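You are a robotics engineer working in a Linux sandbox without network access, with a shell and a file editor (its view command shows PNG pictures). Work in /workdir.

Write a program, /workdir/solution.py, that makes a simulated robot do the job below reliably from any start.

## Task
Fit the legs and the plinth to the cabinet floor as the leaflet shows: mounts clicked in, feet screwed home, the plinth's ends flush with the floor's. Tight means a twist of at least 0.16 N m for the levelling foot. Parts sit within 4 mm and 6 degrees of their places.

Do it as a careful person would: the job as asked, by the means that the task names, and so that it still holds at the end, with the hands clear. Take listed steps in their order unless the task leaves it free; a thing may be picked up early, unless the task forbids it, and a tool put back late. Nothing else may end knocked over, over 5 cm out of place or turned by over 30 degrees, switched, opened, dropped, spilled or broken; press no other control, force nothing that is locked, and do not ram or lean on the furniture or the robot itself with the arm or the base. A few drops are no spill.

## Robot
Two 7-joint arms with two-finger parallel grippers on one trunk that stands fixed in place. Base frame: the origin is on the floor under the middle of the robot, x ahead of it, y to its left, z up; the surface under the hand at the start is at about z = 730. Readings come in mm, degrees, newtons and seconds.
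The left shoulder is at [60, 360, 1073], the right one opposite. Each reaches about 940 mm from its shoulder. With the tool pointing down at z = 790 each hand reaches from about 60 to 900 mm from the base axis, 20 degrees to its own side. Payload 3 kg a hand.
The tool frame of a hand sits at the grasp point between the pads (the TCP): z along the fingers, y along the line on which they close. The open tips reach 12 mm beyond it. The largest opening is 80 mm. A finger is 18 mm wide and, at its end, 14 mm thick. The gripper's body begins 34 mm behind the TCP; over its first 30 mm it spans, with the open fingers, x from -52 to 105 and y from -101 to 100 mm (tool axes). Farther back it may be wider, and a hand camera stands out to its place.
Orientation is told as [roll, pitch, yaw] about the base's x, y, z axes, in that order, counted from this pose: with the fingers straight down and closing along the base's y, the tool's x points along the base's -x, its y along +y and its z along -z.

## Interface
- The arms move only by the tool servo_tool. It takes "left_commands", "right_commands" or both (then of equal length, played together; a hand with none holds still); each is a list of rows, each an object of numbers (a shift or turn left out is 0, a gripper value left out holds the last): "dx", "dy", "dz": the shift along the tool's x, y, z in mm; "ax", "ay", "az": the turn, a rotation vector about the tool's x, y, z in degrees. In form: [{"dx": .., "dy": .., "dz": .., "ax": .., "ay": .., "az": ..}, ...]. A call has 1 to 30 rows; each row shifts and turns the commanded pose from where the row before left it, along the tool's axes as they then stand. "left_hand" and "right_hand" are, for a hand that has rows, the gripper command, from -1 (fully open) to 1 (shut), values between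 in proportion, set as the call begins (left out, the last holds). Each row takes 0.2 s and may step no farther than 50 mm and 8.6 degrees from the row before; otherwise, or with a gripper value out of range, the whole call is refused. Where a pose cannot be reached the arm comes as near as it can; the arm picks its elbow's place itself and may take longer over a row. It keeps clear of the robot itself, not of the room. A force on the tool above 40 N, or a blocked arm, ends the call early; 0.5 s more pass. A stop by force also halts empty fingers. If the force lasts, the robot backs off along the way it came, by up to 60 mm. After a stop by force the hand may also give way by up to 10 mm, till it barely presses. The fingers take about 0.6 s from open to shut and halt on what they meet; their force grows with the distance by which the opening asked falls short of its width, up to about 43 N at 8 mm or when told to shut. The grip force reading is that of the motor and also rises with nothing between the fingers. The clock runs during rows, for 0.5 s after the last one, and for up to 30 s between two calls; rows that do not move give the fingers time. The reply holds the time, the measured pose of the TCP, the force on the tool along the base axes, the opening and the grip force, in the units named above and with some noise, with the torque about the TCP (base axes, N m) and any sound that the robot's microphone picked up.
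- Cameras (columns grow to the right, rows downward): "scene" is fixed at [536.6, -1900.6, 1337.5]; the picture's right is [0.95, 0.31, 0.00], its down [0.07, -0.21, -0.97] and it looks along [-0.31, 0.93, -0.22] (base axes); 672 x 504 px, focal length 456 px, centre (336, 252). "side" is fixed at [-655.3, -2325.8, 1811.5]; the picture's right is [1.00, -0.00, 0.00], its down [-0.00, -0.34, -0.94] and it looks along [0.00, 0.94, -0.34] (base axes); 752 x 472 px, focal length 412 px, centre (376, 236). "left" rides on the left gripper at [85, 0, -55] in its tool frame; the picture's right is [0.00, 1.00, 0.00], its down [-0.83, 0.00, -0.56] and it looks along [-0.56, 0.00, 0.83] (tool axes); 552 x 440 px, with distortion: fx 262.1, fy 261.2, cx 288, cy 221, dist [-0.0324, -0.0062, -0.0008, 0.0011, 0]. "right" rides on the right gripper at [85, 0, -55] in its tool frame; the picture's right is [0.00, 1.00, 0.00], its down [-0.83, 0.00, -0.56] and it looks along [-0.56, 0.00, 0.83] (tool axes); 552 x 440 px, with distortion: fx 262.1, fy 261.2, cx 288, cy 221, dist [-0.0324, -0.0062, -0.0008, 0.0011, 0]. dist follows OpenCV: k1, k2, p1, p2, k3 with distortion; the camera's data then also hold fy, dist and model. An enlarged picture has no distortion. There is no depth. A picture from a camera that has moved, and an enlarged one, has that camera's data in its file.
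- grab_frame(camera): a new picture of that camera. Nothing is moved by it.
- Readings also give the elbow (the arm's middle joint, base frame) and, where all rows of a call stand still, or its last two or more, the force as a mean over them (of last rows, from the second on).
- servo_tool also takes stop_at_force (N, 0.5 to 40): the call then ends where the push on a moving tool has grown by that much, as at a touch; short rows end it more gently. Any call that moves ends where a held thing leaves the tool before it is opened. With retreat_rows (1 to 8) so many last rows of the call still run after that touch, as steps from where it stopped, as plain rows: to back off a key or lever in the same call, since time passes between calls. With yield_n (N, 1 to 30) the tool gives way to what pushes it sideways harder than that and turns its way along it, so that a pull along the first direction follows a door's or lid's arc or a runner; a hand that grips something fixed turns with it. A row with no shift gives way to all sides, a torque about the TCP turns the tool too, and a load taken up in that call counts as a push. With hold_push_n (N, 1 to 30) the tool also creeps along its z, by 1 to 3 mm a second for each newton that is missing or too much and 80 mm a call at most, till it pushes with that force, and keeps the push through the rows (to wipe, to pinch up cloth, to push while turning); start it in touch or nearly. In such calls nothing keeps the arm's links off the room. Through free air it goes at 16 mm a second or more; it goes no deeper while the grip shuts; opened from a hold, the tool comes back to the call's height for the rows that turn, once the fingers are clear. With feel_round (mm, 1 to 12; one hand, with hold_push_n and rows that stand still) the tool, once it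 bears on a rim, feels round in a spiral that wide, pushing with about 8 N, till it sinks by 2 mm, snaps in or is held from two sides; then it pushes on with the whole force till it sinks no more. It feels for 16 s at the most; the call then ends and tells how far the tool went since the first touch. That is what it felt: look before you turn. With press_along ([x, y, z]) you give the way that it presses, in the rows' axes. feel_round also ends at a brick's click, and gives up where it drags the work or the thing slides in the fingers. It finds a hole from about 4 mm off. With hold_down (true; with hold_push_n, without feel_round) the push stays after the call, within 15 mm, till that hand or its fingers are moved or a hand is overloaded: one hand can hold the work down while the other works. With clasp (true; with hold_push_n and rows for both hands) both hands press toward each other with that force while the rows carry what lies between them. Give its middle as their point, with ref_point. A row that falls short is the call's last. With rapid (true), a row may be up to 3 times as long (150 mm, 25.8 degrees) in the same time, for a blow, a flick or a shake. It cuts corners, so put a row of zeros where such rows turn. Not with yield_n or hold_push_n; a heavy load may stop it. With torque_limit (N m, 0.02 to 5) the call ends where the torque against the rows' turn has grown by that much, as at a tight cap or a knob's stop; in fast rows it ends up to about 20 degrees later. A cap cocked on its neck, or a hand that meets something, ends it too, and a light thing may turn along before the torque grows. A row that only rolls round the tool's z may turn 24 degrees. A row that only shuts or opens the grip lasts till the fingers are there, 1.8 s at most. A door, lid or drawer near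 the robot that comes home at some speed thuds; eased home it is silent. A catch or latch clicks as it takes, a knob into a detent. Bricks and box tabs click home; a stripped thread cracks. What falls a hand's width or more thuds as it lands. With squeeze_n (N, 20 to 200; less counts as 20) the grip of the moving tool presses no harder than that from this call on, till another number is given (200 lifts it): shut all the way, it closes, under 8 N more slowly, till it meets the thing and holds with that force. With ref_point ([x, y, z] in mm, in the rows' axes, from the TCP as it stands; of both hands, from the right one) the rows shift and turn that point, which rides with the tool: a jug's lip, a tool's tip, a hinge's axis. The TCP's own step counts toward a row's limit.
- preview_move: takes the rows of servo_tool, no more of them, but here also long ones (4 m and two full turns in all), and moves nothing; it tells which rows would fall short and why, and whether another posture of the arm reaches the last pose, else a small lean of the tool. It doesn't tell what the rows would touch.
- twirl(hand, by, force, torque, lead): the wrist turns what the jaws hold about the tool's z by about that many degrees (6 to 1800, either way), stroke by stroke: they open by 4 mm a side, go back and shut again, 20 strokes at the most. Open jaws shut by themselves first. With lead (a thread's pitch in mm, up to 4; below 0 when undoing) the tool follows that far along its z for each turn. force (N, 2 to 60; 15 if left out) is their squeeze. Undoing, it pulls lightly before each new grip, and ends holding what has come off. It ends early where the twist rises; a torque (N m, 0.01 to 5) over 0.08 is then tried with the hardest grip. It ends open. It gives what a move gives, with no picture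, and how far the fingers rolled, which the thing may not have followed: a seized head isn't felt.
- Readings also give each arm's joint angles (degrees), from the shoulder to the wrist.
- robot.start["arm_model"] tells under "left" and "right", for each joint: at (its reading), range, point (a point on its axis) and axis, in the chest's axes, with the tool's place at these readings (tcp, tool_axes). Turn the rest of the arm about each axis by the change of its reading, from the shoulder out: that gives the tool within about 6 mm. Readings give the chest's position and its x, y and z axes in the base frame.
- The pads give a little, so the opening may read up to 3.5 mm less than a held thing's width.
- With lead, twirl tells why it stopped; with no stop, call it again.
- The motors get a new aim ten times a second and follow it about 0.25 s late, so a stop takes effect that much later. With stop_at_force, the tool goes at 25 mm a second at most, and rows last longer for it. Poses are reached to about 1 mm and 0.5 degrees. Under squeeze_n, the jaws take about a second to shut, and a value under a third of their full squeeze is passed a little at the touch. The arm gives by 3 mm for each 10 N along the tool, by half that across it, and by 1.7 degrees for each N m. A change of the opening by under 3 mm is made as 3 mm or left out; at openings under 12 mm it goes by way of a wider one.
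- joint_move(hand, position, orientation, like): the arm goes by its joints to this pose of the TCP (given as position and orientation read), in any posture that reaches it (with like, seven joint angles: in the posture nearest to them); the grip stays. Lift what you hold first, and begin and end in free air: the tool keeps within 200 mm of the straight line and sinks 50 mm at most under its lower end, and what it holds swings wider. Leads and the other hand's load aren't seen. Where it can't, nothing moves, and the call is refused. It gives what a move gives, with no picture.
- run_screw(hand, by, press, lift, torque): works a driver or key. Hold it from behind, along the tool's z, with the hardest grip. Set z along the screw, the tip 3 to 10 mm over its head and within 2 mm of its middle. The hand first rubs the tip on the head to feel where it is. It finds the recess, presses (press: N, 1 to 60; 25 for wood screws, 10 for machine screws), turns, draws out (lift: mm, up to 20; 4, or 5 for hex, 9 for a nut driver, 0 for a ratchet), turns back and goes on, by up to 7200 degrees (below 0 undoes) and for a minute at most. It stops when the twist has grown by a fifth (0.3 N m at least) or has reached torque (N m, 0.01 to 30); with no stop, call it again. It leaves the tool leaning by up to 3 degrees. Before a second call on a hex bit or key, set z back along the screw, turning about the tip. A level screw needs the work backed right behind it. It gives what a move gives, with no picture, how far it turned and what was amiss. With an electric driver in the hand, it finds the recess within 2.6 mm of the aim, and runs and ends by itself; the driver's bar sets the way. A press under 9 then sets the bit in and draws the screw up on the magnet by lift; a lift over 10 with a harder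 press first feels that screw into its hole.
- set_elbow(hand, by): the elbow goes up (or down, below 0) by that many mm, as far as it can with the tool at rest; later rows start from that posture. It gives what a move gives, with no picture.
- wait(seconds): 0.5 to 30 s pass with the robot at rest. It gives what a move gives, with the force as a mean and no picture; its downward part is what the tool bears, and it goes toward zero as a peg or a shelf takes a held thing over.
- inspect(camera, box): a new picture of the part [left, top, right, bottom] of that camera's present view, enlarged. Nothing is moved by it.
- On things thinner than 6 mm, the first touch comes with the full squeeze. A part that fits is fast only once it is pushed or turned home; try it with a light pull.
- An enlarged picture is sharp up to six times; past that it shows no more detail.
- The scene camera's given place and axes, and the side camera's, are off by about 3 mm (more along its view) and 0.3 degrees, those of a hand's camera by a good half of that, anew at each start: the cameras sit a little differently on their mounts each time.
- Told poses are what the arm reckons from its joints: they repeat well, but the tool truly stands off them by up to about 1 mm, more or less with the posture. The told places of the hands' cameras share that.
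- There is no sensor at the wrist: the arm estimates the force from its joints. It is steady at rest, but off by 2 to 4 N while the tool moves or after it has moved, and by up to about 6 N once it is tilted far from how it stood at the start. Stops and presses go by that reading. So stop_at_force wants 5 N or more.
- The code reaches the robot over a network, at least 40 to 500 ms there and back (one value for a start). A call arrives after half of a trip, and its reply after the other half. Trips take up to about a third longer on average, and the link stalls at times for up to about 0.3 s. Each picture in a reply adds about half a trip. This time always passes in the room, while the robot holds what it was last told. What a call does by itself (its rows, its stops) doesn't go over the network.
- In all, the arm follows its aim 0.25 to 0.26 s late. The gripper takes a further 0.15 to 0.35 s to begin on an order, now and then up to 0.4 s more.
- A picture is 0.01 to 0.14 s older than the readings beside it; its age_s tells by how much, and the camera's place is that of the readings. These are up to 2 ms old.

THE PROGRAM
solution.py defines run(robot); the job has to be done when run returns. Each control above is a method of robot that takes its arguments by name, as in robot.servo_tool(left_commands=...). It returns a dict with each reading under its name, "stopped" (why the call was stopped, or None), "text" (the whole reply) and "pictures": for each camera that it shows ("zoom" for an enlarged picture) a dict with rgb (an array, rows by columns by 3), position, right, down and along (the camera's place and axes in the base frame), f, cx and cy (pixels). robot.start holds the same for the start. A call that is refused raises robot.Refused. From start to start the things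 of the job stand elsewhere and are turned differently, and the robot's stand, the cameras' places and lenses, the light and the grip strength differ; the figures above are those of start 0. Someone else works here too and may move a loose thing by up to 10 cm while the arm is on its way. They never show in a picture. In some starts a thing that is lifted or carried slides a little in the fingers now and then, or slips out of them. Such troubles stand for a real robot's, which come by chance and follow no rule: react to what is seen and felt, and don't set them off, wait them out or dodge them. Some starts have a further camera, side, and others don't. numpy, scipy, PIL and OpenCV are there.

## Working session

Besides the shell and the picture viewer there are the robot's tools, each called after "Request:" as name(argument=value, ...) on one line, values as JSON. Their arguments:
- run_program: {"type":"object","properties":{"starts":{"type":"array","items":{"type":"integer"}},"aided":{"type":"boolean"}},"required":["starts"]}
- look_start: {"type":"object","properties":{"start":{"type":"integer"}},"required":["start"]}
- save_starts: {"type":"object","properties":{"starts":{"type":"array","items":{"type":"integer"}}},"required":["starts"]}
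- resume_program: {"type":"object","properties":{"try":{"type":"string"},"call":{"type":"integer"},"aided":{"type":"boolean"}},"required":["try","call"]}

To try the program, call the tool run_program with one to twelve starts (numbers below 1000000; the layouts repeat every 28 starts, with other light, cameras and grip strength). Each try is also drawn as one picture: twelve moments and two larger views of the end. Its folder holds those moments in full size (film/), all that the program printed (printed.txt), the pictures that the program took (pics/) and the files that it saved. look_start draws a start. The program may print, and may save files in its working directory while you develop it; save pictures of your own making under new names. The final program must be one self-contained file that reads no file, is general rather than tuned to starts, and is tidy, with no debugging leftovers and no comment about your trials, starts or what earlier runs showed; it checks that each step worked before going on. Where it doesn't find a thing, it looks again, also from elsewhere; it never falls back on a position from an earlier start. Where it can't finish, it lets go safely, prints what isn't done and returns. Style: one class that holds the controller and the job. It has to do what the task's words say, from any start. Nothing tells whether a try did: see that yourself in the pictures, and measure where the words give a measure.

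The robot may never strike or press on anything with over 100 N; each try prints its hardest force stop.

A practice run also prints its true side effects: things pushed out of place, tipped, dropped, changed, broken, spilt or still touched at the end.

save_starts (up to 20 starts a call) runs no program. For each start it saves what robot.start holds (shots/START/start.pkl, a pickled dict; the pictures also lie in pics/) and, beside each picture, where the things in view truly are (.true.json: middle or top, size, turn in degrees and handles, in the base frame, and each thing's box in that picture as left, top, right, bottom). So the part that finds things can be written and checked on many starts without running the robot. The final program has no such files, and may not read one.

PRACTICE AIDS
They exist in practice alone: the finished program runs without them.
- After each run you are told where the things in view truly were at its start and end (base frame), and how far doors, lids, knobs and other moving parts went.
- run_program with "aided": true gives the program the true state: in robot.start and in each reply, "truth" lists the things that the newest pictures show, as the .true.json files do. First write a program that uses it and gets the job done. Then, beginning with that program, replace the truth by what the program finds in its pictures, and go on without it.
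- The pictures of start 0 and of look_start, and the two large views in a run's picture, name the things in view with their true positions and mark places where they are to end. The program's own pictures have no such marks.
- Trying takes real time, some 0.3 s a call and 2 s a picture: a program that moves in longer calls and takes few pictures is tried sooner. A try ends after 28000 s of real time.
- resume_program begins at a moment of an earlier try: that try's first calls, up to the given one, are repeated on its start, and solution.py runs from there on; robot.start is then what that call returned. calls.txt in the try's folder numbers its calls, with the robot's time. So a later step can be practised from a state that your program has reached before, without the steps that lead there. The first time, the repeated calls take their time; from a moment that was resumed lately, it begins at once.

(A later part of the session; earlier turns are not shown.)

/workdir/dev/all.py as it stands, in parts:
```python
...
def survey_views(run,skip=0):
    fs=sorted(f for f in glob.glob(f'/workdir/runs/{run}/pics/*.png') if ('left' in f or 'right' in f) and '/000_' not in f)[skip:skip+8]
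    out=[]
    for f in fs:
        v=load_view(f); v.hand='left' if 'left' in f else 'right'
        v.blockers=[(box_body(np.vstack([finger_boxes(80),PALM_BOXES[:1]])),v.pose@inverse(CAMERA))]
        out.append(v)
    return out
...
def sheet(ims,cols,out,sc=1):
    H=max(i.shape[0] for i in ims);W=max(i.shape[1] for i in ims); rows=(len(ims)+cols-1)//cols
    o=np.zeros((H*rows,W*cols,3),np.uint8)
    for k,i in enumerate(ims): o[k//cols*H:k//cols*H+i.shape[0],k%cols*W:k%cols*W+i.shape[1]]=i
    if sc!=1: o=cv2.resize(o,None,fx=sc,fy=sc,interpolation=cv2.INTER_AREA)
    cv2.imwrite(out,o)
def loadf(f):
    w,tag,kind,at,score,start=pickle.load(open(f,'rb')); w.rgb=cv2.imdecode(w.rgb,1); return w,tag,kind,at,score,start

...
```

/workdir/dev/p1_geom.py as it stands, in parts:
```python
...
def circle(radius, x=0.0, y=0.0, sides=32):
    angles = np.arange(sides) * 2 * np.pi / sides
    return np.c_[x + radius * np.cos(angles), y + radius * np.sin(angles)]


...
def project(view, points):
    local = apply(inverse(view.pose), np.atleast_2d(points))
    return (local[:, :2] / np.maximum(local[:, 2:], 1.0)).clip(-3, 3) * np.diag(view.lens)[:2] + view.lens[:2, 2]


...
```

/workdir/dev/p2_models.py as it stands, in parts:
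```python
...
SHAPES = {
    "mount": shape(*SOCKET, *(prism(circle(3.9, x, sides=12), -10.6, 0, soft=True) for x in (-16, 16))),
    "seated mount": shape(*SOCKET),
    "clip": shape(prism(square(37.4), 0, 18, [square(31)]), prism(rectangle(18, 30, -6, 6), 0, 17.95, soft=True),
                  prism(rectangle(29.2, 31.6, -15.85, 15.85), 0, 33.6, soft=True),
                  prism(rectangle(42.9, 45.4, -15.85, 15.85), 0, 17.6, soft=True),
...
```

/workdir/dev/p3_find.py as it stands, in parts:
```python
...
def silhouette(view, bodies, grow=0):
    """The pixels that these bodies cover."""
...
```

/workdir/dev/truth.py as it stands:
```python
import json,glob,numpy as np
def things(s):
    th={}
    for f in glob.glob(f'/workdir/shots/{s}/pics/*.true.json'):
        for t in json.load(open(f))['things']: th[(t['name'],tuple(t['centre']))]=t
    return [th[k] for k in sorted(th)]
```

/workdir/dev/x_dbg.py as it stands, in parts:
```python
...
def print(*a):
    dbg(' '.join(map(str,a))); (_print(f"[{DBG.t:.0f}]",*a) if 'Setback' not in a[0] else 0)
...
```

```bash
cd /workdir; grep -v "^.\{8\}   *f[0-9]" runs/035_start8/log.txt | cut -c1-330 | head -60; cat > /tmp/a.py <<'EOF'
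exec(open('/workdir/dev/all.py').read())
V=survey_views('035_start8')
ims=[((v.rgb[:,:,::-1]/255.)**0.7*255).astype(np.uint8) for v in V[:4]]
for im,v in zip(ims,V):
    for p,c in (((574,299,747),(0,255,0)),((714,236,749),(0,0,255))):
        q=project(v,np.array(p,float))[0].astype(int); cv2.circle(im,tuple(q.tolist()),30,c,1)
sheet(ims,2,'/tmp/s.png')
EOF
python3 /tmp/a.py
```

```text
[   55s] floor [636.7, 100.1, 756.0] yaw -0.0 lean 0.0 plinth [762.3, 110.4, 735.6] yaw 179.0 lean 0.0
[   55s] clip(444,320,747;0.22) clip(557,503,746;0.21) foot(432,131,743;0.34) foot(354,-20,743;0.33) foot(874,-110,744;0.30) foot(879,38,744;0.28) leg(642,-331,769;0.26) leg(722,-330,769;0.24) leg(411,-220,770;0.23) leg(497,-186,770;0.22) mount(768,332,749;0.34) mount(726,529,747;0.20) mount(371,294,747;0.18) mount(714,236,749;0
[   55s] pick mount [768.0, 332.0, 749.0] lean 0 left yaw -83 tilt 7 z 762.6 cost 2.0 real 130
[  124s] shove mount left [711.1, 239.3, 788.0] yaw -176.6 lean 150.0 -> [697. 264. 773.]
[  196s] strays [('mount', 1210, [732.0, 240.0, 754.0], 109)]
[  225s] floor [636.7, 100.1, 756.0] yaw -0.0 lean 0.0 plinth [762.3, 110.4, 735.6] yaw 179.0 lean 0.0
[  225s] clip(444,320,747;0.22) clip(557,503,746;0.21) foot(432,131,743;0.34) foot(354,-20,743;0.33) foot(874,-110,744;0.30) foot(879,38,744;0.28) leg(642,-331,769;0.26) leg(722,-330,769;0.24) leg(411,-220,770;0.23) leg(497,-186,770;0.22) mount(441,-81,747;0.34) mount(726,529,747;0.20) mount(371,294,747;0.18) mount(716,233,742,l
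[  225s] shove mount left [696.6, 199.4, 774.1] yaw -180.0 lean 150.0 -> [739. 273. 774.]
[  304s] strays [('mount', 1231, [732.0, 237.0, 754.0], 109)]
[  333s] floor [636.7, 100.1, 756.0] yaw -0.0 lean 0.0 plinth [762.3, 110.4, 735.6] yaw 179.0 lean 0.0
[  333s] clip(444,320,747;0.22) clip(557,503,746;0.21) foot(432,131,743;0.34) foot(354,-20,743;0.33) foot(874,-110,744;0.30) foot(879,38,744;0.28) leg(642,-331,769;0.26) leg(411,-220,770;0.23) leg(722,-330,769;0.24) leg(497,-186,770;0.22) mount(441,-81,747;0.34) mount(726,529,747;0.20) mount(371,294,747;0.18) mount(715,233,741,l
[  333s] shove mount left [696.5, 199.8, 773.8] yaw 150.0 lean 150.0 -> [739. 273. 774.]
[  415s] strays [('mount', 1189, [732.0, 240.0, 754.0], 109)]
[  446s] floor [636.7, 100.1, 756.0] yaw -0.0 lean 0.0 plinth [762.3, 110.4, 735.6] yaw 179.0 lean 0.0
[  446s] clip(444,320,747;0.22) clip(557,503,746;0.21) foot(432,131,743;0.34) foot(354,-20,743;0.33) foot(874,-110,744;0.30) foot(879,38,744;0.28) leg(642,-331,769;0.26) leg(411,-220,770;0.23) leg(722,-330,769;0.24) leg(497,-186,770;0.22) mount(441,-81,747;0.34) mount(726,529,747;0.20) mount(371,294,747;0.18) mount(716,231,742,l
[  446s] shove mount left [715.8, 185.5, 774.0] yaw -0.0 lean 180.0 -> [716. 270. 774.]
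[  532s] strays [('mount', 1203, [734.0, 237.0, 754.0], 109)]
[  560s] floor [636.7, 100.1, 756.0] yaw -0.0 lean 0.0 plinth [762.3, 110.4, 735.6] yaw 179.0 lean 0.0
[  560s] clip(444,320,747;0.22) clip(557,503,746;0.21) foot(432,131,743;0.34) foot(354,-20,743;0.33) foot(874,-110,744;0.30) foot(879,38,744;0.28) leg(642,-331,769;0.26) leg(722,-330,769;0.24) leg(411,-220,770;0.23) leg(497,-186,770;0.22) mount(441,-81,747;0.34) mount(726,529,747;0.20) mount(371,294,747;0.18) mount(715,234,741,l
[  560s] shove mount left [741.2, 189.0, 773.0] yaw -0.0 lean 150.0 -> [699. 263. 773.]
[  647s] strays [('mount', 1202, [734.0, 237.0, 754.0], 109)]
[  680s] floor [636.7, 100.1, 756.0] yaw -0.0 lean 0.0 plinth [762.3, 110.4, 735.6] yaw 179.0 lean 0.0
[  680s] clip(444,320,747;0.22) clip(557,503,746;0.21) foot(432,131,743;0.34) foot(354,-20,743;0.33) foot(874,-110,744;0.30) foot(879,38,744;0.28) leg(642,-331,769;0.26) leg(411,-220,770;0.23) leg(722,-330,769;0.24) leg(497,-186,770;0.22) mount(441,-81,747;0.34) mount(726,529,747;0.20) mount(371,294,747;0.18) mount(716,233,741,l
[  680s] shove mount left [696.6, 200.2, 773.0] yaw -0.0 lean 150.0 -> [739. 274. 773.]
[  766s] strays [('mount', 1200, [734.0, 237.0, 754.0], 109)]
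[  798s] floor [636.7, 100.1, 756.0] yaw -0.0 lean 0.0 plinth [762.3, 110.4, 735.6] yaw 179.0 lean 0.0
[  798s] clip(444,320,747;0.22) clip(557,503,746;0.21) foot(432,131,743;0.34) foot(354,-20,743;0.33) foot(874,-110,744;0.30) foot(879,38,744;0.28) leg(642,-331,769;0.26) leg(722,-330,769;0.24) leg(411,-220,770;0.23) leg(497,-186,770;0.22) mount(441,-81,747;0.34) mount(726,529,747;0.20) mount(371,294,747;0.18) mount(716,233,741,l
[  798s] shove mount left [696.5, 199.4, 773.8] yaw -180.0 lean 150.0 -> [739. 273. 774.]
[  881s] strays [('mount', 1194, [732.0, 240.0, 754.0], 109)]
[  911s] floor [636.7, 100.1, 756.0] yaw -0.0 lean 0.0 plinth [762.3, 110.4, 735.6] yaw 179.0 lean 0.0
[  911s] clip(444,320,747;0.22) clip(557,503,746;0.21) foot(354,-20,743;0.33) foot(432,131,743;0.34) foot(874,-110,744;0.30) foot(879,38,744;0.28) leg(642,-331,769;0.26) leg(722,-330,769;0.24) leg(411,-220,770;0.23) leg(497,-186,770;0.22) mount(441,-81,747;0.34) mount(726,529,747;0.20) mount(371,294,747;0.18) mount(716,232,741,l
[  911s] shove mount left [696.9, 198.7, 773.9] yaw 150.0 lean 150.0 -> [739. 272. 774.]
[  995s] strays [('mount', 1218, [734.0, 237.0, 754.0], 109)]
[ 1025s] floor [636.7, 100.1, 756.0] yaw -0.0 lean 0.0 plinth [762.3, 110.4, 735.6] yaw 179.0 lean 0.0
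[ 1025s] clip(444,320,747;0.22) clip(557,503,746;0.21) foot(432,131,743;0.34) foot(354,-20,743;0.33) foot(874,-110,744;0.30) foot(879,38,744;0.28) leg(642,-331,769;0.26) leg(722,-330,769;0.24) leg(411,-220,770;0.23) leg(497,-186,770;0.22) mount(441,-81,747;0.34) mount(726,529,747;0.20) mount(371,294,747;0.18) mount(716,231,741,l
[ 1025s] shove mount left [715.7, 185.4, 773.4] yaw -0.0 lean 180.0 -> [716. 270. 773.]
[ 1114s] strays [('mount', 1210, [734.0, 237.0, 754.0], 109)]
[ 1147s] floor [636.7, 100.1, 756.0] yaw -0.0 lean 0.0 plinth [762.3, 110.4, 735.6] yaw 179.0 lean 0.0
[ 1147s] clip(444,320,747;0.22) clip(557,503,746;0.21) foot(432,131,743;0.34) foot(354,-20,743;0.33) foot(874,-110,744;0.30) foot(879,38,744;0.28) leg(642,-331,769;0.26) leg(722,-330,769;0.24) leg(411,-220,770;0.23) leg(497,-186,770;0.22) mount(441,-81,747;0.34) mount(726,529,747;0.20) mount(371,294,747;0.18) mount(716,231,741,l
[ 1147s] shove mount left [696.9, 197.5, 773.7] yaw -0.0 lean 150.0 -> [739. 271. 774.]
[ 1236s] strays [('mount', 1213, [734.0, 237.0, 754.0], 109)]
[ 1268s] floor [636.7, 100.1, 756.0] yaw -0.0 lean 0.0 plinth [762.3, 110.4, 735.6] yaw 179.0 lean 0.0
[ 1268s] clip(444,320,747;0.22) clip(557,503,746;0.21) foot(432,131,743;0.34) foot(354,-20,743;0.33) foot(874,-110,744;0.30) foot(879,38,744;0.28) leg(642,-331,769;0.26) leg(411,-220,770;0.23) leg(722,-330,769;0.24) leg(497,-186,770;0.22) mount(441,-81,747;0.34) mount(726,529,747;0.20) mount(371,294,747;0.18) mount(716,231,741,l
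[ 1268s] shove mount left [696.7, 197.8, 773.4] yaw -180.0 lean 150.0 -> [739. 271. 773.]
[ 1352s] strays [('mount', 1186, [732.0, 240.0, 754.0], 109)]
[ 1383s] floor [636.7, 100.1, 756.0] yaw -0.0 lean 0.0 plinth [762.3, 110.4, 735.6] yaw 179.0 lean 0.0
[ 1383s] clip(444,320,747;0.22) clip(557,503,746;0.21) foot(432,131,743;0.34) foot(354,-20,743;0.33) foot(874,-110,744;0.30) foot(879,38,744;0.28) leg(642,-331,769;0.26) leg(411,-220,770;0.23) leg(722,-330,769;0.24) leg(497,-186,770;0.22) mount(441,-81,747;0.34) mount(726,529,747;0.20) mount(371,294,747;0.18) mount(716,231,741,l
[ 1383s] shove mount left [696.7, 198.2, 773.6] yaw 150.0 lean 150.0 -> [739. 272. 774.]
[ 1470s] strays [('mount', 1200, [732.0, 240.0, 754.0], 109)]
[ 1503s] floor [636.7, 100.1, 756.0] yaw -0.0 lean 0.0 plinth [762.3, 110.4, 735.6] yaw 179.0 lean 0.0
[ 1503s] clip(444,320,747;0.22) clip(557,503,746;0.21) foot(432,131,743;0.34) foot(354,-20,743;0.33) foot(874,-110,744;0.30) foot(879,38,744;0.28) leg(642,-331,769;0.26) leg(722,-330,769;0.24) leg(411,-220,770;0.23) leg(497,-186,770;0.22) mount(441,-81,747;0.34) mount(726,529,747;0.20) mount(371,294,747;0.18) mount(716,231,741,l
[ 1503s] shove mount left [729.2, 232.3, 785.5] yaw -0.0 lean 180.0 -> [715. 257. 771.]
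[ 1589s] strays [('mount', 1208, [734.0, 237.0, 754.0], 109)]
[ 1611s]   route [710.8, 205.8, 930.7] yaw 53.0 lean 145.8 right hand would fall short: row 9, 10 (row 9: joint 3, 7 at its end (1 is at the shoulder); short by 1.0 mm and 3.0 degrees; another posture of the arm reaches the last pose)
[ 1611s]   route [710.8, 205.8, 930.7] yaw 53.0 lean 145.8 right hand would fall short: row 13, 14 (row 13: joint 3, 7 at its end (1 is at the shoulder); short by 20.0 mm and 3.0 degrees; another posture of the arm reaches the last pose)
[ 1611s]   route [710.8, 205.8, 930.7] yaw 53.0 lean 145.8 right hand would fall short: row 11 (row 11: joint 3, 7 at its end (1 is at the shoulder); short by 65.0 mm and 1.0 degrees; another posture of the arm reaches the last pose)
[ 1611s]   route [710.8, 205.8, 930.7] yaw 53.0 lean 145.8 right hand would fall short: row 15 (row 15: joint 3, 7 at its end (1 is at the shoulder); short by 55.0 mm and 1.0 degrees; another posture of the arm reaches the last pose)
[ 1611s] Setback: no free way for the hand.
[ 1663s] strays [('mount', 1182, [734.0, 237.0, 754.0], 109)]
[ 1690s] floor [636.7, 100.1, 756.0] yaw -0.0 lean 0.0 plinth [762.3, 110.4, 735.6] yaw 179.0 lean 0.0
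```

View /tmp/s.png

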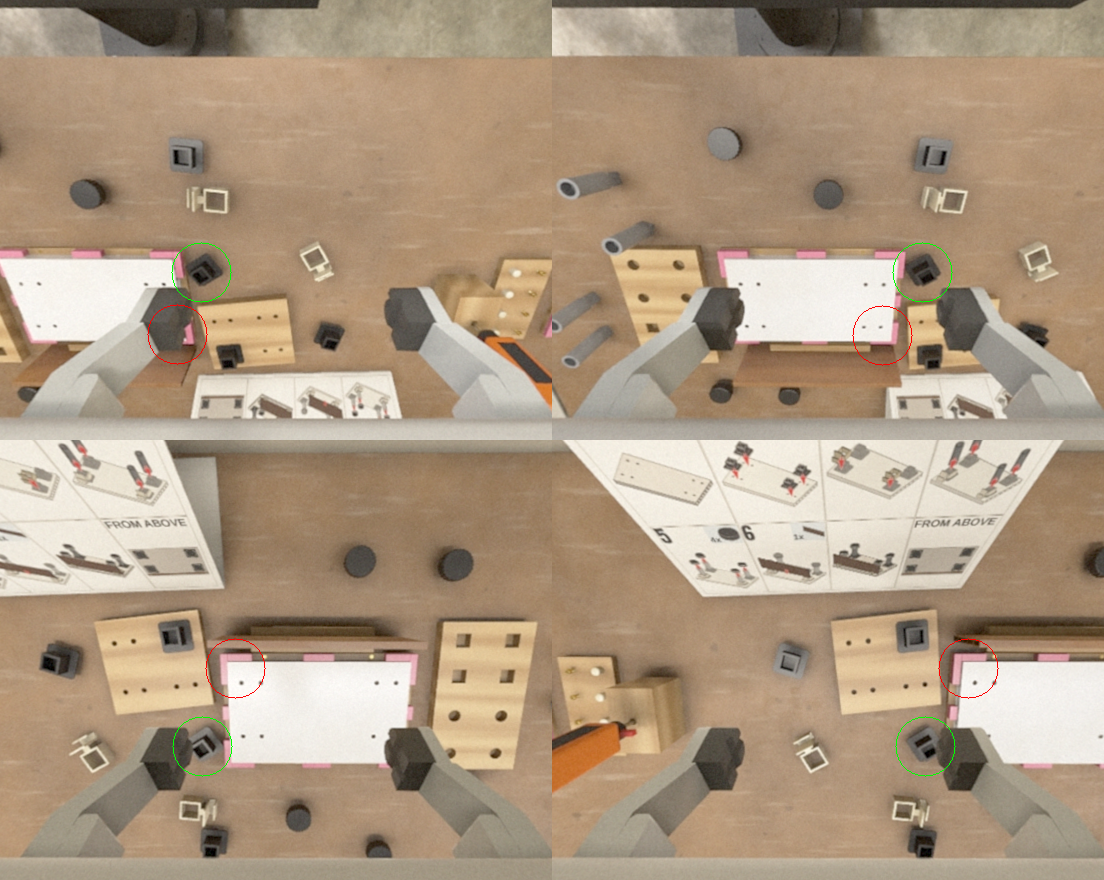

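```bash
cd /workdir; for d in runs/035_*; do grep " study " $d/log.txt | awk 'NR%2==1' | sed "s|^|${d:9} |" | sed 's/ d\[[^]]*\] r\[[^]]*\]//' | cut -c1-130 | head -12; done; cat dev/t_stray.py | head -40
```

```text
start12 [  255s]   f013 study mount 0.55 at [545.0, 406.0, 740.0] l153 true mount [-0.0, 4.0, 7.0] l25
start12 [  504s]   f022 study mount 0.39 at [427.0, -77.0, 751.0] l115 true mount [-3.0, -1.0, 0.0] l118
start12 [  609s]   f025 study mount 0.58 at [436.0, -60.0, 750.0] l178 true mount [0.0, -1.0, -3.0] l180
start12 [ 1287s]   f081 study foot 0.61 at [642.0, -162.0, 850.0] l6 true  foot [-1.0, 0.0, -3.0] l0
start12 [ 1394s]   f092 study foot 0.27 at [393.0, 13.0, 780.0] l95 true t leg [2.0, -2.0, -11.0] l0
start12 [ 1475s]   f096 study leg 0.31 at [395.0, 11.0, 768.0] l1 true t leg [-0.0, 0.0, 1.0] l0
start12 [ 1491s]   f098 study foot 0.64 at [395.0, 11.0, 820.0] l2 true  foot [0.0, 0.0, -2.0] l0
start12 [ 1688s]   f105 study leg 0.32 at [494.0, 205.0, 776.0] l179 true t leg [0.0, -1.0, -7.0] l0
start12 [ 1702s]   f107 study foot 0.58 at [495.0, 205.0, 822.0] l3 true  foot [-1.0, -1.0, -4.0] l0
start12 [ 1823s]   f110 study leg 0.41 at [394.0, 133.0, 781.0] l180 true t leg [1.0, 0.0, -12.0] l0
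start12 [ 1838s]   f112 study foot 0.66 at [395.0, 132.0, 821.0] l1 true  foot [-0.0, 1.0, -3.0] l0
start12 [ 1967s]   f115 study leg 0.42 at [489.0, 201.0, 770.0] l1 true t leg [1.0, -0.0, -1.0] l0
start13 [  205s]   f004 study mount 0.58 at [330.0, 43.0, 750.0] l29 true mount [-1.0, -0.0, -3.0] l25
start14 [  313s]   f017 study mount 0.75 at [450.0, 49.0, 747.0] l25 true mount [-1.0, -1.0, -0.0] l25
start14 [ 1053s]   f027 study clip 0.44 at [613.0, 63.0, 795.0] l9 true  clip [-1.0, -2.0, 2.0] l0
start14 [ 1301s]   f051 study leg 0.47 at [729.0, -237.0, 744.0] l101 true t leg [-0.0, 2.0, 0.0] l90
start14 [ 1403s]   f055 study leg 0.66 at [733.0, -241.0, 742.0] l90 true t leg [0.0, 3.0, 3.0] l90
start14 [ 1500s]   f058 study foot 0.71 at [493.0, -227.0, 730.0] l1 true  foot [-1.0, 1.0, 14.0] l180
start14 [ 1600s]   f061 study foot 0.71 at [493.0, -227.0, 730.0] l1 true  foot [-1.0, 1.0, 14.0] l180
start14 [ 1697s]   f064 study foot 0.70 at [493.0, -227.0, 731.0] l1 true  foot [-1.0, 1.0, 13.0] l180
start14 [ 1712s]   f066 study leg 0.69 at [762.0, -161.0, 768.0] l1 true t leg [-1.0, 1.0, 1.0] l1
start14 [ 2000s]   f083 study leg 0.62 at [676.0, -236.0, 741.0] l89 true t leg [-21.0, 2.0, 3.0] l90
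start14 [ 2017s]   f085 study foot 0.61 at [492.0, -227.0, 730.0] l2 true  foot [-0.0, 1.0, 14.0] l180
start14 [ 2108s]   f087 study leg 0.48 at [685.0, -235.0, 741.0] l87 true t leg [-21.0, 2.0, 4.0] l90
start14 [ 2127s]   f089 study foot 0.61 at [493.0, -226.0, 744.0] l178 true  foot [-1.0, 0.0, 0.0] l180
start16 [  701s]   f052 study leg 0.45 at [386.0, 42.0, 743.0] l90 true t leg [-3.0, 2.0, 2.0] l90
start16 [  824s]   f060 study foot 0.50 at [473.0, -175.0, 747.0] l39 true  foot [-4.0, 3.0, -1.0] l39
start16 [  840s]   f062 study leg 0.43 at [696.0, 223.0, 757.0] l68 true board [30.0, -43.0, 21.0] l0
start16 [ 1065s]   f076 study leg 0.46 at [666.0, 73.0, 780.0] l110 true t leg [-4.0, 3.0, -10.0] l90
start16 [ 1190s]   f085 study leg 0.47 at [618.0, 329.0, 747.0] l96 true t leg [2.0, -3.0, -3.0] l90
start16 [ 1298s]   f088 study leg 0.45 at [652.0, 336.0, 746.0] l73 true t leg [-2.0, -3.0, -2.0] l90
start16 [ 1401s]   f092 study leg 0.48 at [670.0, 336.0, 745.0] l85 true t leg [-19.0, -3.0, -0.0] l90
start17 [  145s]   f003 study mount 0.84 at [712.0, -94.0, 746.0] l179 true mount [-0.0, -1.0, 1.0] l180
start22 [  222s]   f005 study mount 0.55 at [736.0, -145.0, 765.0] l71 true mount [3.0, -3.0, -0.0] l71
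start22 [  409s]   f016 study mount 0.52 at [372.0, -265.0, 744.0] l26 true mount [5.0, -2.0, 3.0] l25
start22 [  557s]   f025 study mount 0.51 at [372.0, -265.0, 744.0] l26 true mount [5.0, -2.0, 3.0] l25
start22 [  665s]   f029 study mount 0.51 at [372.0, -265.0, 744.0] l26 true mount [5.0, -2.0, 3.0] l25
start22 [  692s]   f031 study mount 0.48 at [707.0, 68.0, 766.0] l166 true mount [-3.0, -0.0, 7.0] l25
start22 [ 1015s]   f050 study clip 0.60 at [556.0, -49.0, 771.0] l1 true  clip [3.0, -1.0, 2.0] l0
start22 [ 1500s]   f100 study leg 0.58 at [442.0, 86.0, 765.0] l0 true t leg [3.0, -1.0, 4.0] l0
start22 [ 1613s]   f112 study leg 0.61 at [444.0, 19.0, 767.0] l0 true t leg [4.0, 1.0, 2.0] l0
start22 [ 1726s]   f124 study leg 0.61 at [445.0, 21.0, 766.0] l0 true t leg [3.0, 1.0, 3.0] l0
start22 [ 1841s]   f136 study leg 0.53 at [449.0, 26.0, 765.0] l0 true t leg [0.0, -4.0, 4.0] l0
start22 [ 1958s]   f148 study leg 0.61 at [443.0, 22.0, 766.0] l0 true t leg [4.0, 1.0, 3.0] l0
start22 [ 2073s]   f160 study leg 0.61 at [445.0, 21.0, 766.0] l0 true t leg [4.0, 2.0, 3.0] l0
start23 [  300s]   f003 study mount 0.59 at [401.0, 260.0, 751.0] l179 true  clip [9.0, 63.0, -4.0] l0
start23 [  662s]   f014 study mount 0.66 at [722.0, -168.0, 751.0] l176 true t leg [76.0, -26.0, 18.0] l0
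start23 [ 1012s]   f023 study mount 0.43 at [711.0, -161.0, 749.0] l115 true mount [0.0, 2.0, 2.0] l118
start23 [ 1180s]   f026 study mount 0.52 at [403.0, 116.0, 741.0] l150 true mount [-2.0, -4.0, 6.0] l25
start23 [ 1204s]   f028 study mount 0.40 at [712.0, -162.0, 749.0] l122 true mount [-1.0, 3.0, 2.0] l118
start23 [ 1370s]   f032 study mount 0.52 at [399.0, 112.0, 749.0] l32 true mount [2.0, 0.0, -2.0] l25
start23 [ 1398s]   f034 study mount 0.35 at [713.0, -150.0, 745.0] l132 true mount [-2.0, -9.0, 6.0] l118
start23 [ 2546s]   f065 study mount 0.19 at [210.0, 212.0, 853.0] l143 true mount [-41.0, 7.0, -115.0] l60
start23 [ 3287s]   f079 study mount 0.20 at [173.0, 211.0, 838.0] l85 true mount [-4.0, 8.0, -100.0] l60
start26 [  279s]   f009 study mount 0.89 at [401.0, -302.0, 745.0] l180 true mount [0.0, 0.0, 2.0] l180
start26 [  289s]   f011 study leg 0.68 at [338.0, -461.0, 742.0] l91 true t leg [1.0, 1.0, 3.0] l90
start26 [  402s]   f017 study leg 0.69 at [338.0, -461.0, 742.0] l91 true t leg [1.0, 1.0, 3.0] l90
start26 [  418s]   f019 study leg 0.58 at [547.0, -124.0, 756.0] l122 true t leg [0.0, -0.0, 3.0] l59
start26 [  596s]   f030 study leg 0.69 at [338.0, -462.0, 742.0] l91 true t leg [1.0, 2.0, 3.0] l90
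start26 [  612s]   f032 study leg 0.72 at [559.0, -124.0, 755.0] l61 true t leg [-0.0, -1.0, 3.0] l61
start26 [ 1001s]   f065 study leg 0.62 at [338.0, -461.0, 742.0] l92 true t leg [1.0, 1.0, 3.0] l90
start26 [ 1019s]   f067 study leg 0.57 at [561.0, -126.0, 754.0] l68 true t leg [-1.0, 0.0, 3.0] l63
start8 [  225s]   f004 study mount 0.40 at [716.0, 233.0, 742.0] l117 true older [46.0, -122.0, -1.0] l0
start8 [  333s]   f006 study mount 0.39 at [715.0, 233.0, 741.0] l116 true board [47.0, -122.0, 37.0] l0
start8 [  446s]   f008 study mount 0.39 at [716.0, 231.0, 742.0] l116 true board [46.0, -120.0, 36.0] l0
start8 [  560s]   f010 study mount 0.39 at [715.0, 234.0, 741.0] l117 true board [47.0, -123.0, 37.0] l0
start8 [  680s]   f012 study mount 0.38 at [716.0, 233.0, 741.0] l116 true board [46.0, -122.0, 37.0] l0
start8 [  798s]   f014 study mount 0.38 at [716.0, 233.0, 741.0] l117 true older [46.0, -122.0, -0.0] l0
start8 [  911s]   f016 study mount 0.39 at [716.0, 232.0, 741.0] l117 true older [46.0, -121.0, -0.0] l0
start8 [ 1025s]   f018 study mount 0.39 at [716.0, 231.0, 741.0] l117 true board [46.0, -120.0, 37.0] l0
start8 [ 1147s]   f020 study mount 0.40 at [716.0, 231.0, 741.0] l117 true older [46.0, -120.0, -0.0] l0
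start8 [ 1268s]   f022 study mount 0.42 at [716.0, 231.0, 741.0] l117 true older [46.0, -120.0, -0.0] l0
start8 [ 1383s]   f024 study mount 0.38 at [716.0, 231.0, 741.0] l116 true board [46.0, -120.0, 37.0] l0
start8 [ 1503s]   f026 study mount 0.39 at [716.0, 231.0, 741.0] l116 true older [46.0, -120.0, -0.0] l0
exec(open('/workdir/dev/all.py').read())
def surveys(run):
    fs=sorted((f for f in glob.glob(f'/workdir/runs/{run}/pics/*.png') if ('left' in f or 'right' in f) and '/000_' not in f),key=lambda f:int(f.split('/')[-1].split('_')[0]))
    calls=[l.split() for l in open(f'/workdir/runs/{run}/calls.txt')]
    ts=[float(c[1]) for c in calls if len(c)>3 and c[3].startswith('grab_frame')]
    return [(ts[i+7],fs[i:i+8]) for i in range(0,len(ts)-7,8)]
def state_after(run,t):
    ts=sorted(float(f.split('_')[-1][:-4]) for f in glob.glob(f'/workdir/runs/{run}/state_*.pkl'))
    return loadstate(run,next(x for x in ts if x>t))
def draw(v,things,p,half=50,sc=3):
    im=((v.rgb[:,:,::-1]/255.)**0.6*255).astype(np.uint8); c=project(v,np.array(p,float))[0].round().astype(int)
    M=np.array([[sc,0,(half-c[0])*sc],[0,sc,(half-c[1])*sc]],float)
    a=cv2.warpAffine(im,M,(2*half*sc,)*2,flags=cv2.INTER_CUBIC)
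    b=cv2.warpAffine(cv2.cvtColor(np.uint8(127+127*v.news),cv2.COLOR_GRAY2BGR),M,(2*half*sc,)*2,flags=cv2.INTER_NEAREST)
    for t in things:
        i=visible_edges(Record(**{**vars(v),'blockers':[]}),SHAPES[t.kind],t.pose)
        for q in project(v,apply(t.pose,SHAPES[t.kind].points[i])):
            q=M@[*q,1]
            for o in (a,b): cv2.circle(o,(int(q[0]),int(q[1])),1,(0,255,0) if o is a else (0,0,255),-1)
    return [a,b]
if __name__=='__main__':
  ims=[]
  for run,k,kind,p in (('034_start0',6,'foot',(603,279)),('034_start2',3,'mount',(688,-4)),('034_start7',9,'mount',(444,133)),('034_start6',3,'leg',(614,-281))):
    S=surveys(run); f0=state_after(run,S[0][0]); f=state_after(run,S[k][0])
    A=[emptied(pic_view(x),f0.loose) for x in S[0][1]]; B=[pic_view(x) for x in S[k][1]]
    first=find_parts([pic_view(x) for x in S[0][1]],NEEDED,[(f0.workplace(),TABLE+1,None)]+[(footprint(corners(b)),TABLE+7,1) for b in f0.fixtures[1:]],placed([f0.plinth,f0.fixtures[0]]),[])
    A=[emptied(pic_view(x),first) for x in S[0][1]]
    known=[t for t in f.loose if t.score>0.16 and apart(middle(t),p)>30]+f.assembly()
    t0=time.time()
    for b in B:
        a=min(A,key=lambda a:distance(a.pose,b.pose)); n=novelty(b,a)
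        b.news=np.where(silhouette(b,placed([f.plinth,f.fixtures[0]])),n.clip(0),n)*clear_pixels(b,placed(known))
    spots=new_spots(B,f.workplace()); print(run,S[k][0],len(first),[s.tolist() for s in spots],round(time.time()-t0,1))
    res=[stray(B,kind,s) for s in spots]
    for r in res: print('  ',round(r.score),ps(r.pose),middle(r).round())
    print(round(time.time()-t0,1))
    r=max(res,key=lambda r:r.score)
    for v in sorted(B,key=lambda v:apart(v.pose[:3,3],middle(r)))[:3]: ims+=draw(v,[r],middle(r))
  sheet(ims,6,'/tmp/a.png',0.9)
```

```bash
cd /workdir; cat > dev/t_study.py <<'EOF'
exec(open('/workdir/dev/all.py').read())
import re
def dataset(pat='035_*'):
    out=[]
    for d in sorted(glob.glob('/workdir/runs/'+pat)):
        if not glob.glob(d+'/log.txt'): continue
        L=[l for l in open(d+'/log.txt') if ' study ' in l]
        last=[]
        for l in L[::2]:
            n=int(re.search(r' f(\d+) ',l).group(1)); m=re.search(r' at (\[.*?\]) l(\d+) true (.{5}) (\[.*?\]) l(\w+)',l)
            if not m: continue
            kind=l.split('study ')[1].split()[0]
            c=np.array(eval(m.group(1)))+eval(m.group(4)); ok=m.group(3).strip().endswith(kind) and np.linalg.norm(eval(m.group(4)))<130
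            key=(kind,tuple(np.round(c/4)) if ok else tuple(np.round(np.array(eval(m.group(1)))/30)))
            if key in last: continue
            last.append(key)
            out.append(Record(run=d.split('/')[-1],n=n,kind=kind,true=c if ok else None,tilt=int(m.group(5)) if ok else None,old=(np.array(eval(m.group(1))),int(m.group(2)))))
    return out
def load(c):
    r=[loadf(f'/workdir/runs/{c.run}/f{c.n+k:03d}.pkl') for k in (0,1)]
    return [x[0] for x in r],r[0][5]
def gam(v): return ((v.rgb[:,:,::-1]/255.)**0.6*255).astype(np.uint8)
if __name__=='__main__':
    D=dataset(); print(len(D)); ims=[]
    for i,c in enumerate(D):
        V,start=load(c)
        for v in V:
            im=gam(v); s=silhouette(v,[(SHAPES[c.kind],start)]); cv2.drawContours(im,cv2.findContours(s,0,1)[0],-1,(0,255,0),2)
            cv2.putText(im,f"{i} {c.kind} {c.tilt}",(4,44),0,1.5,(0,255,255),3); ims.append(im)
    sheet(ims[:60],10,'/tmp/s.png',0.33); sheet(ims[60:],10,'/tmp/s2.png',0.33)
EOF
python3 dev/t_study.py
```

```text
72
```

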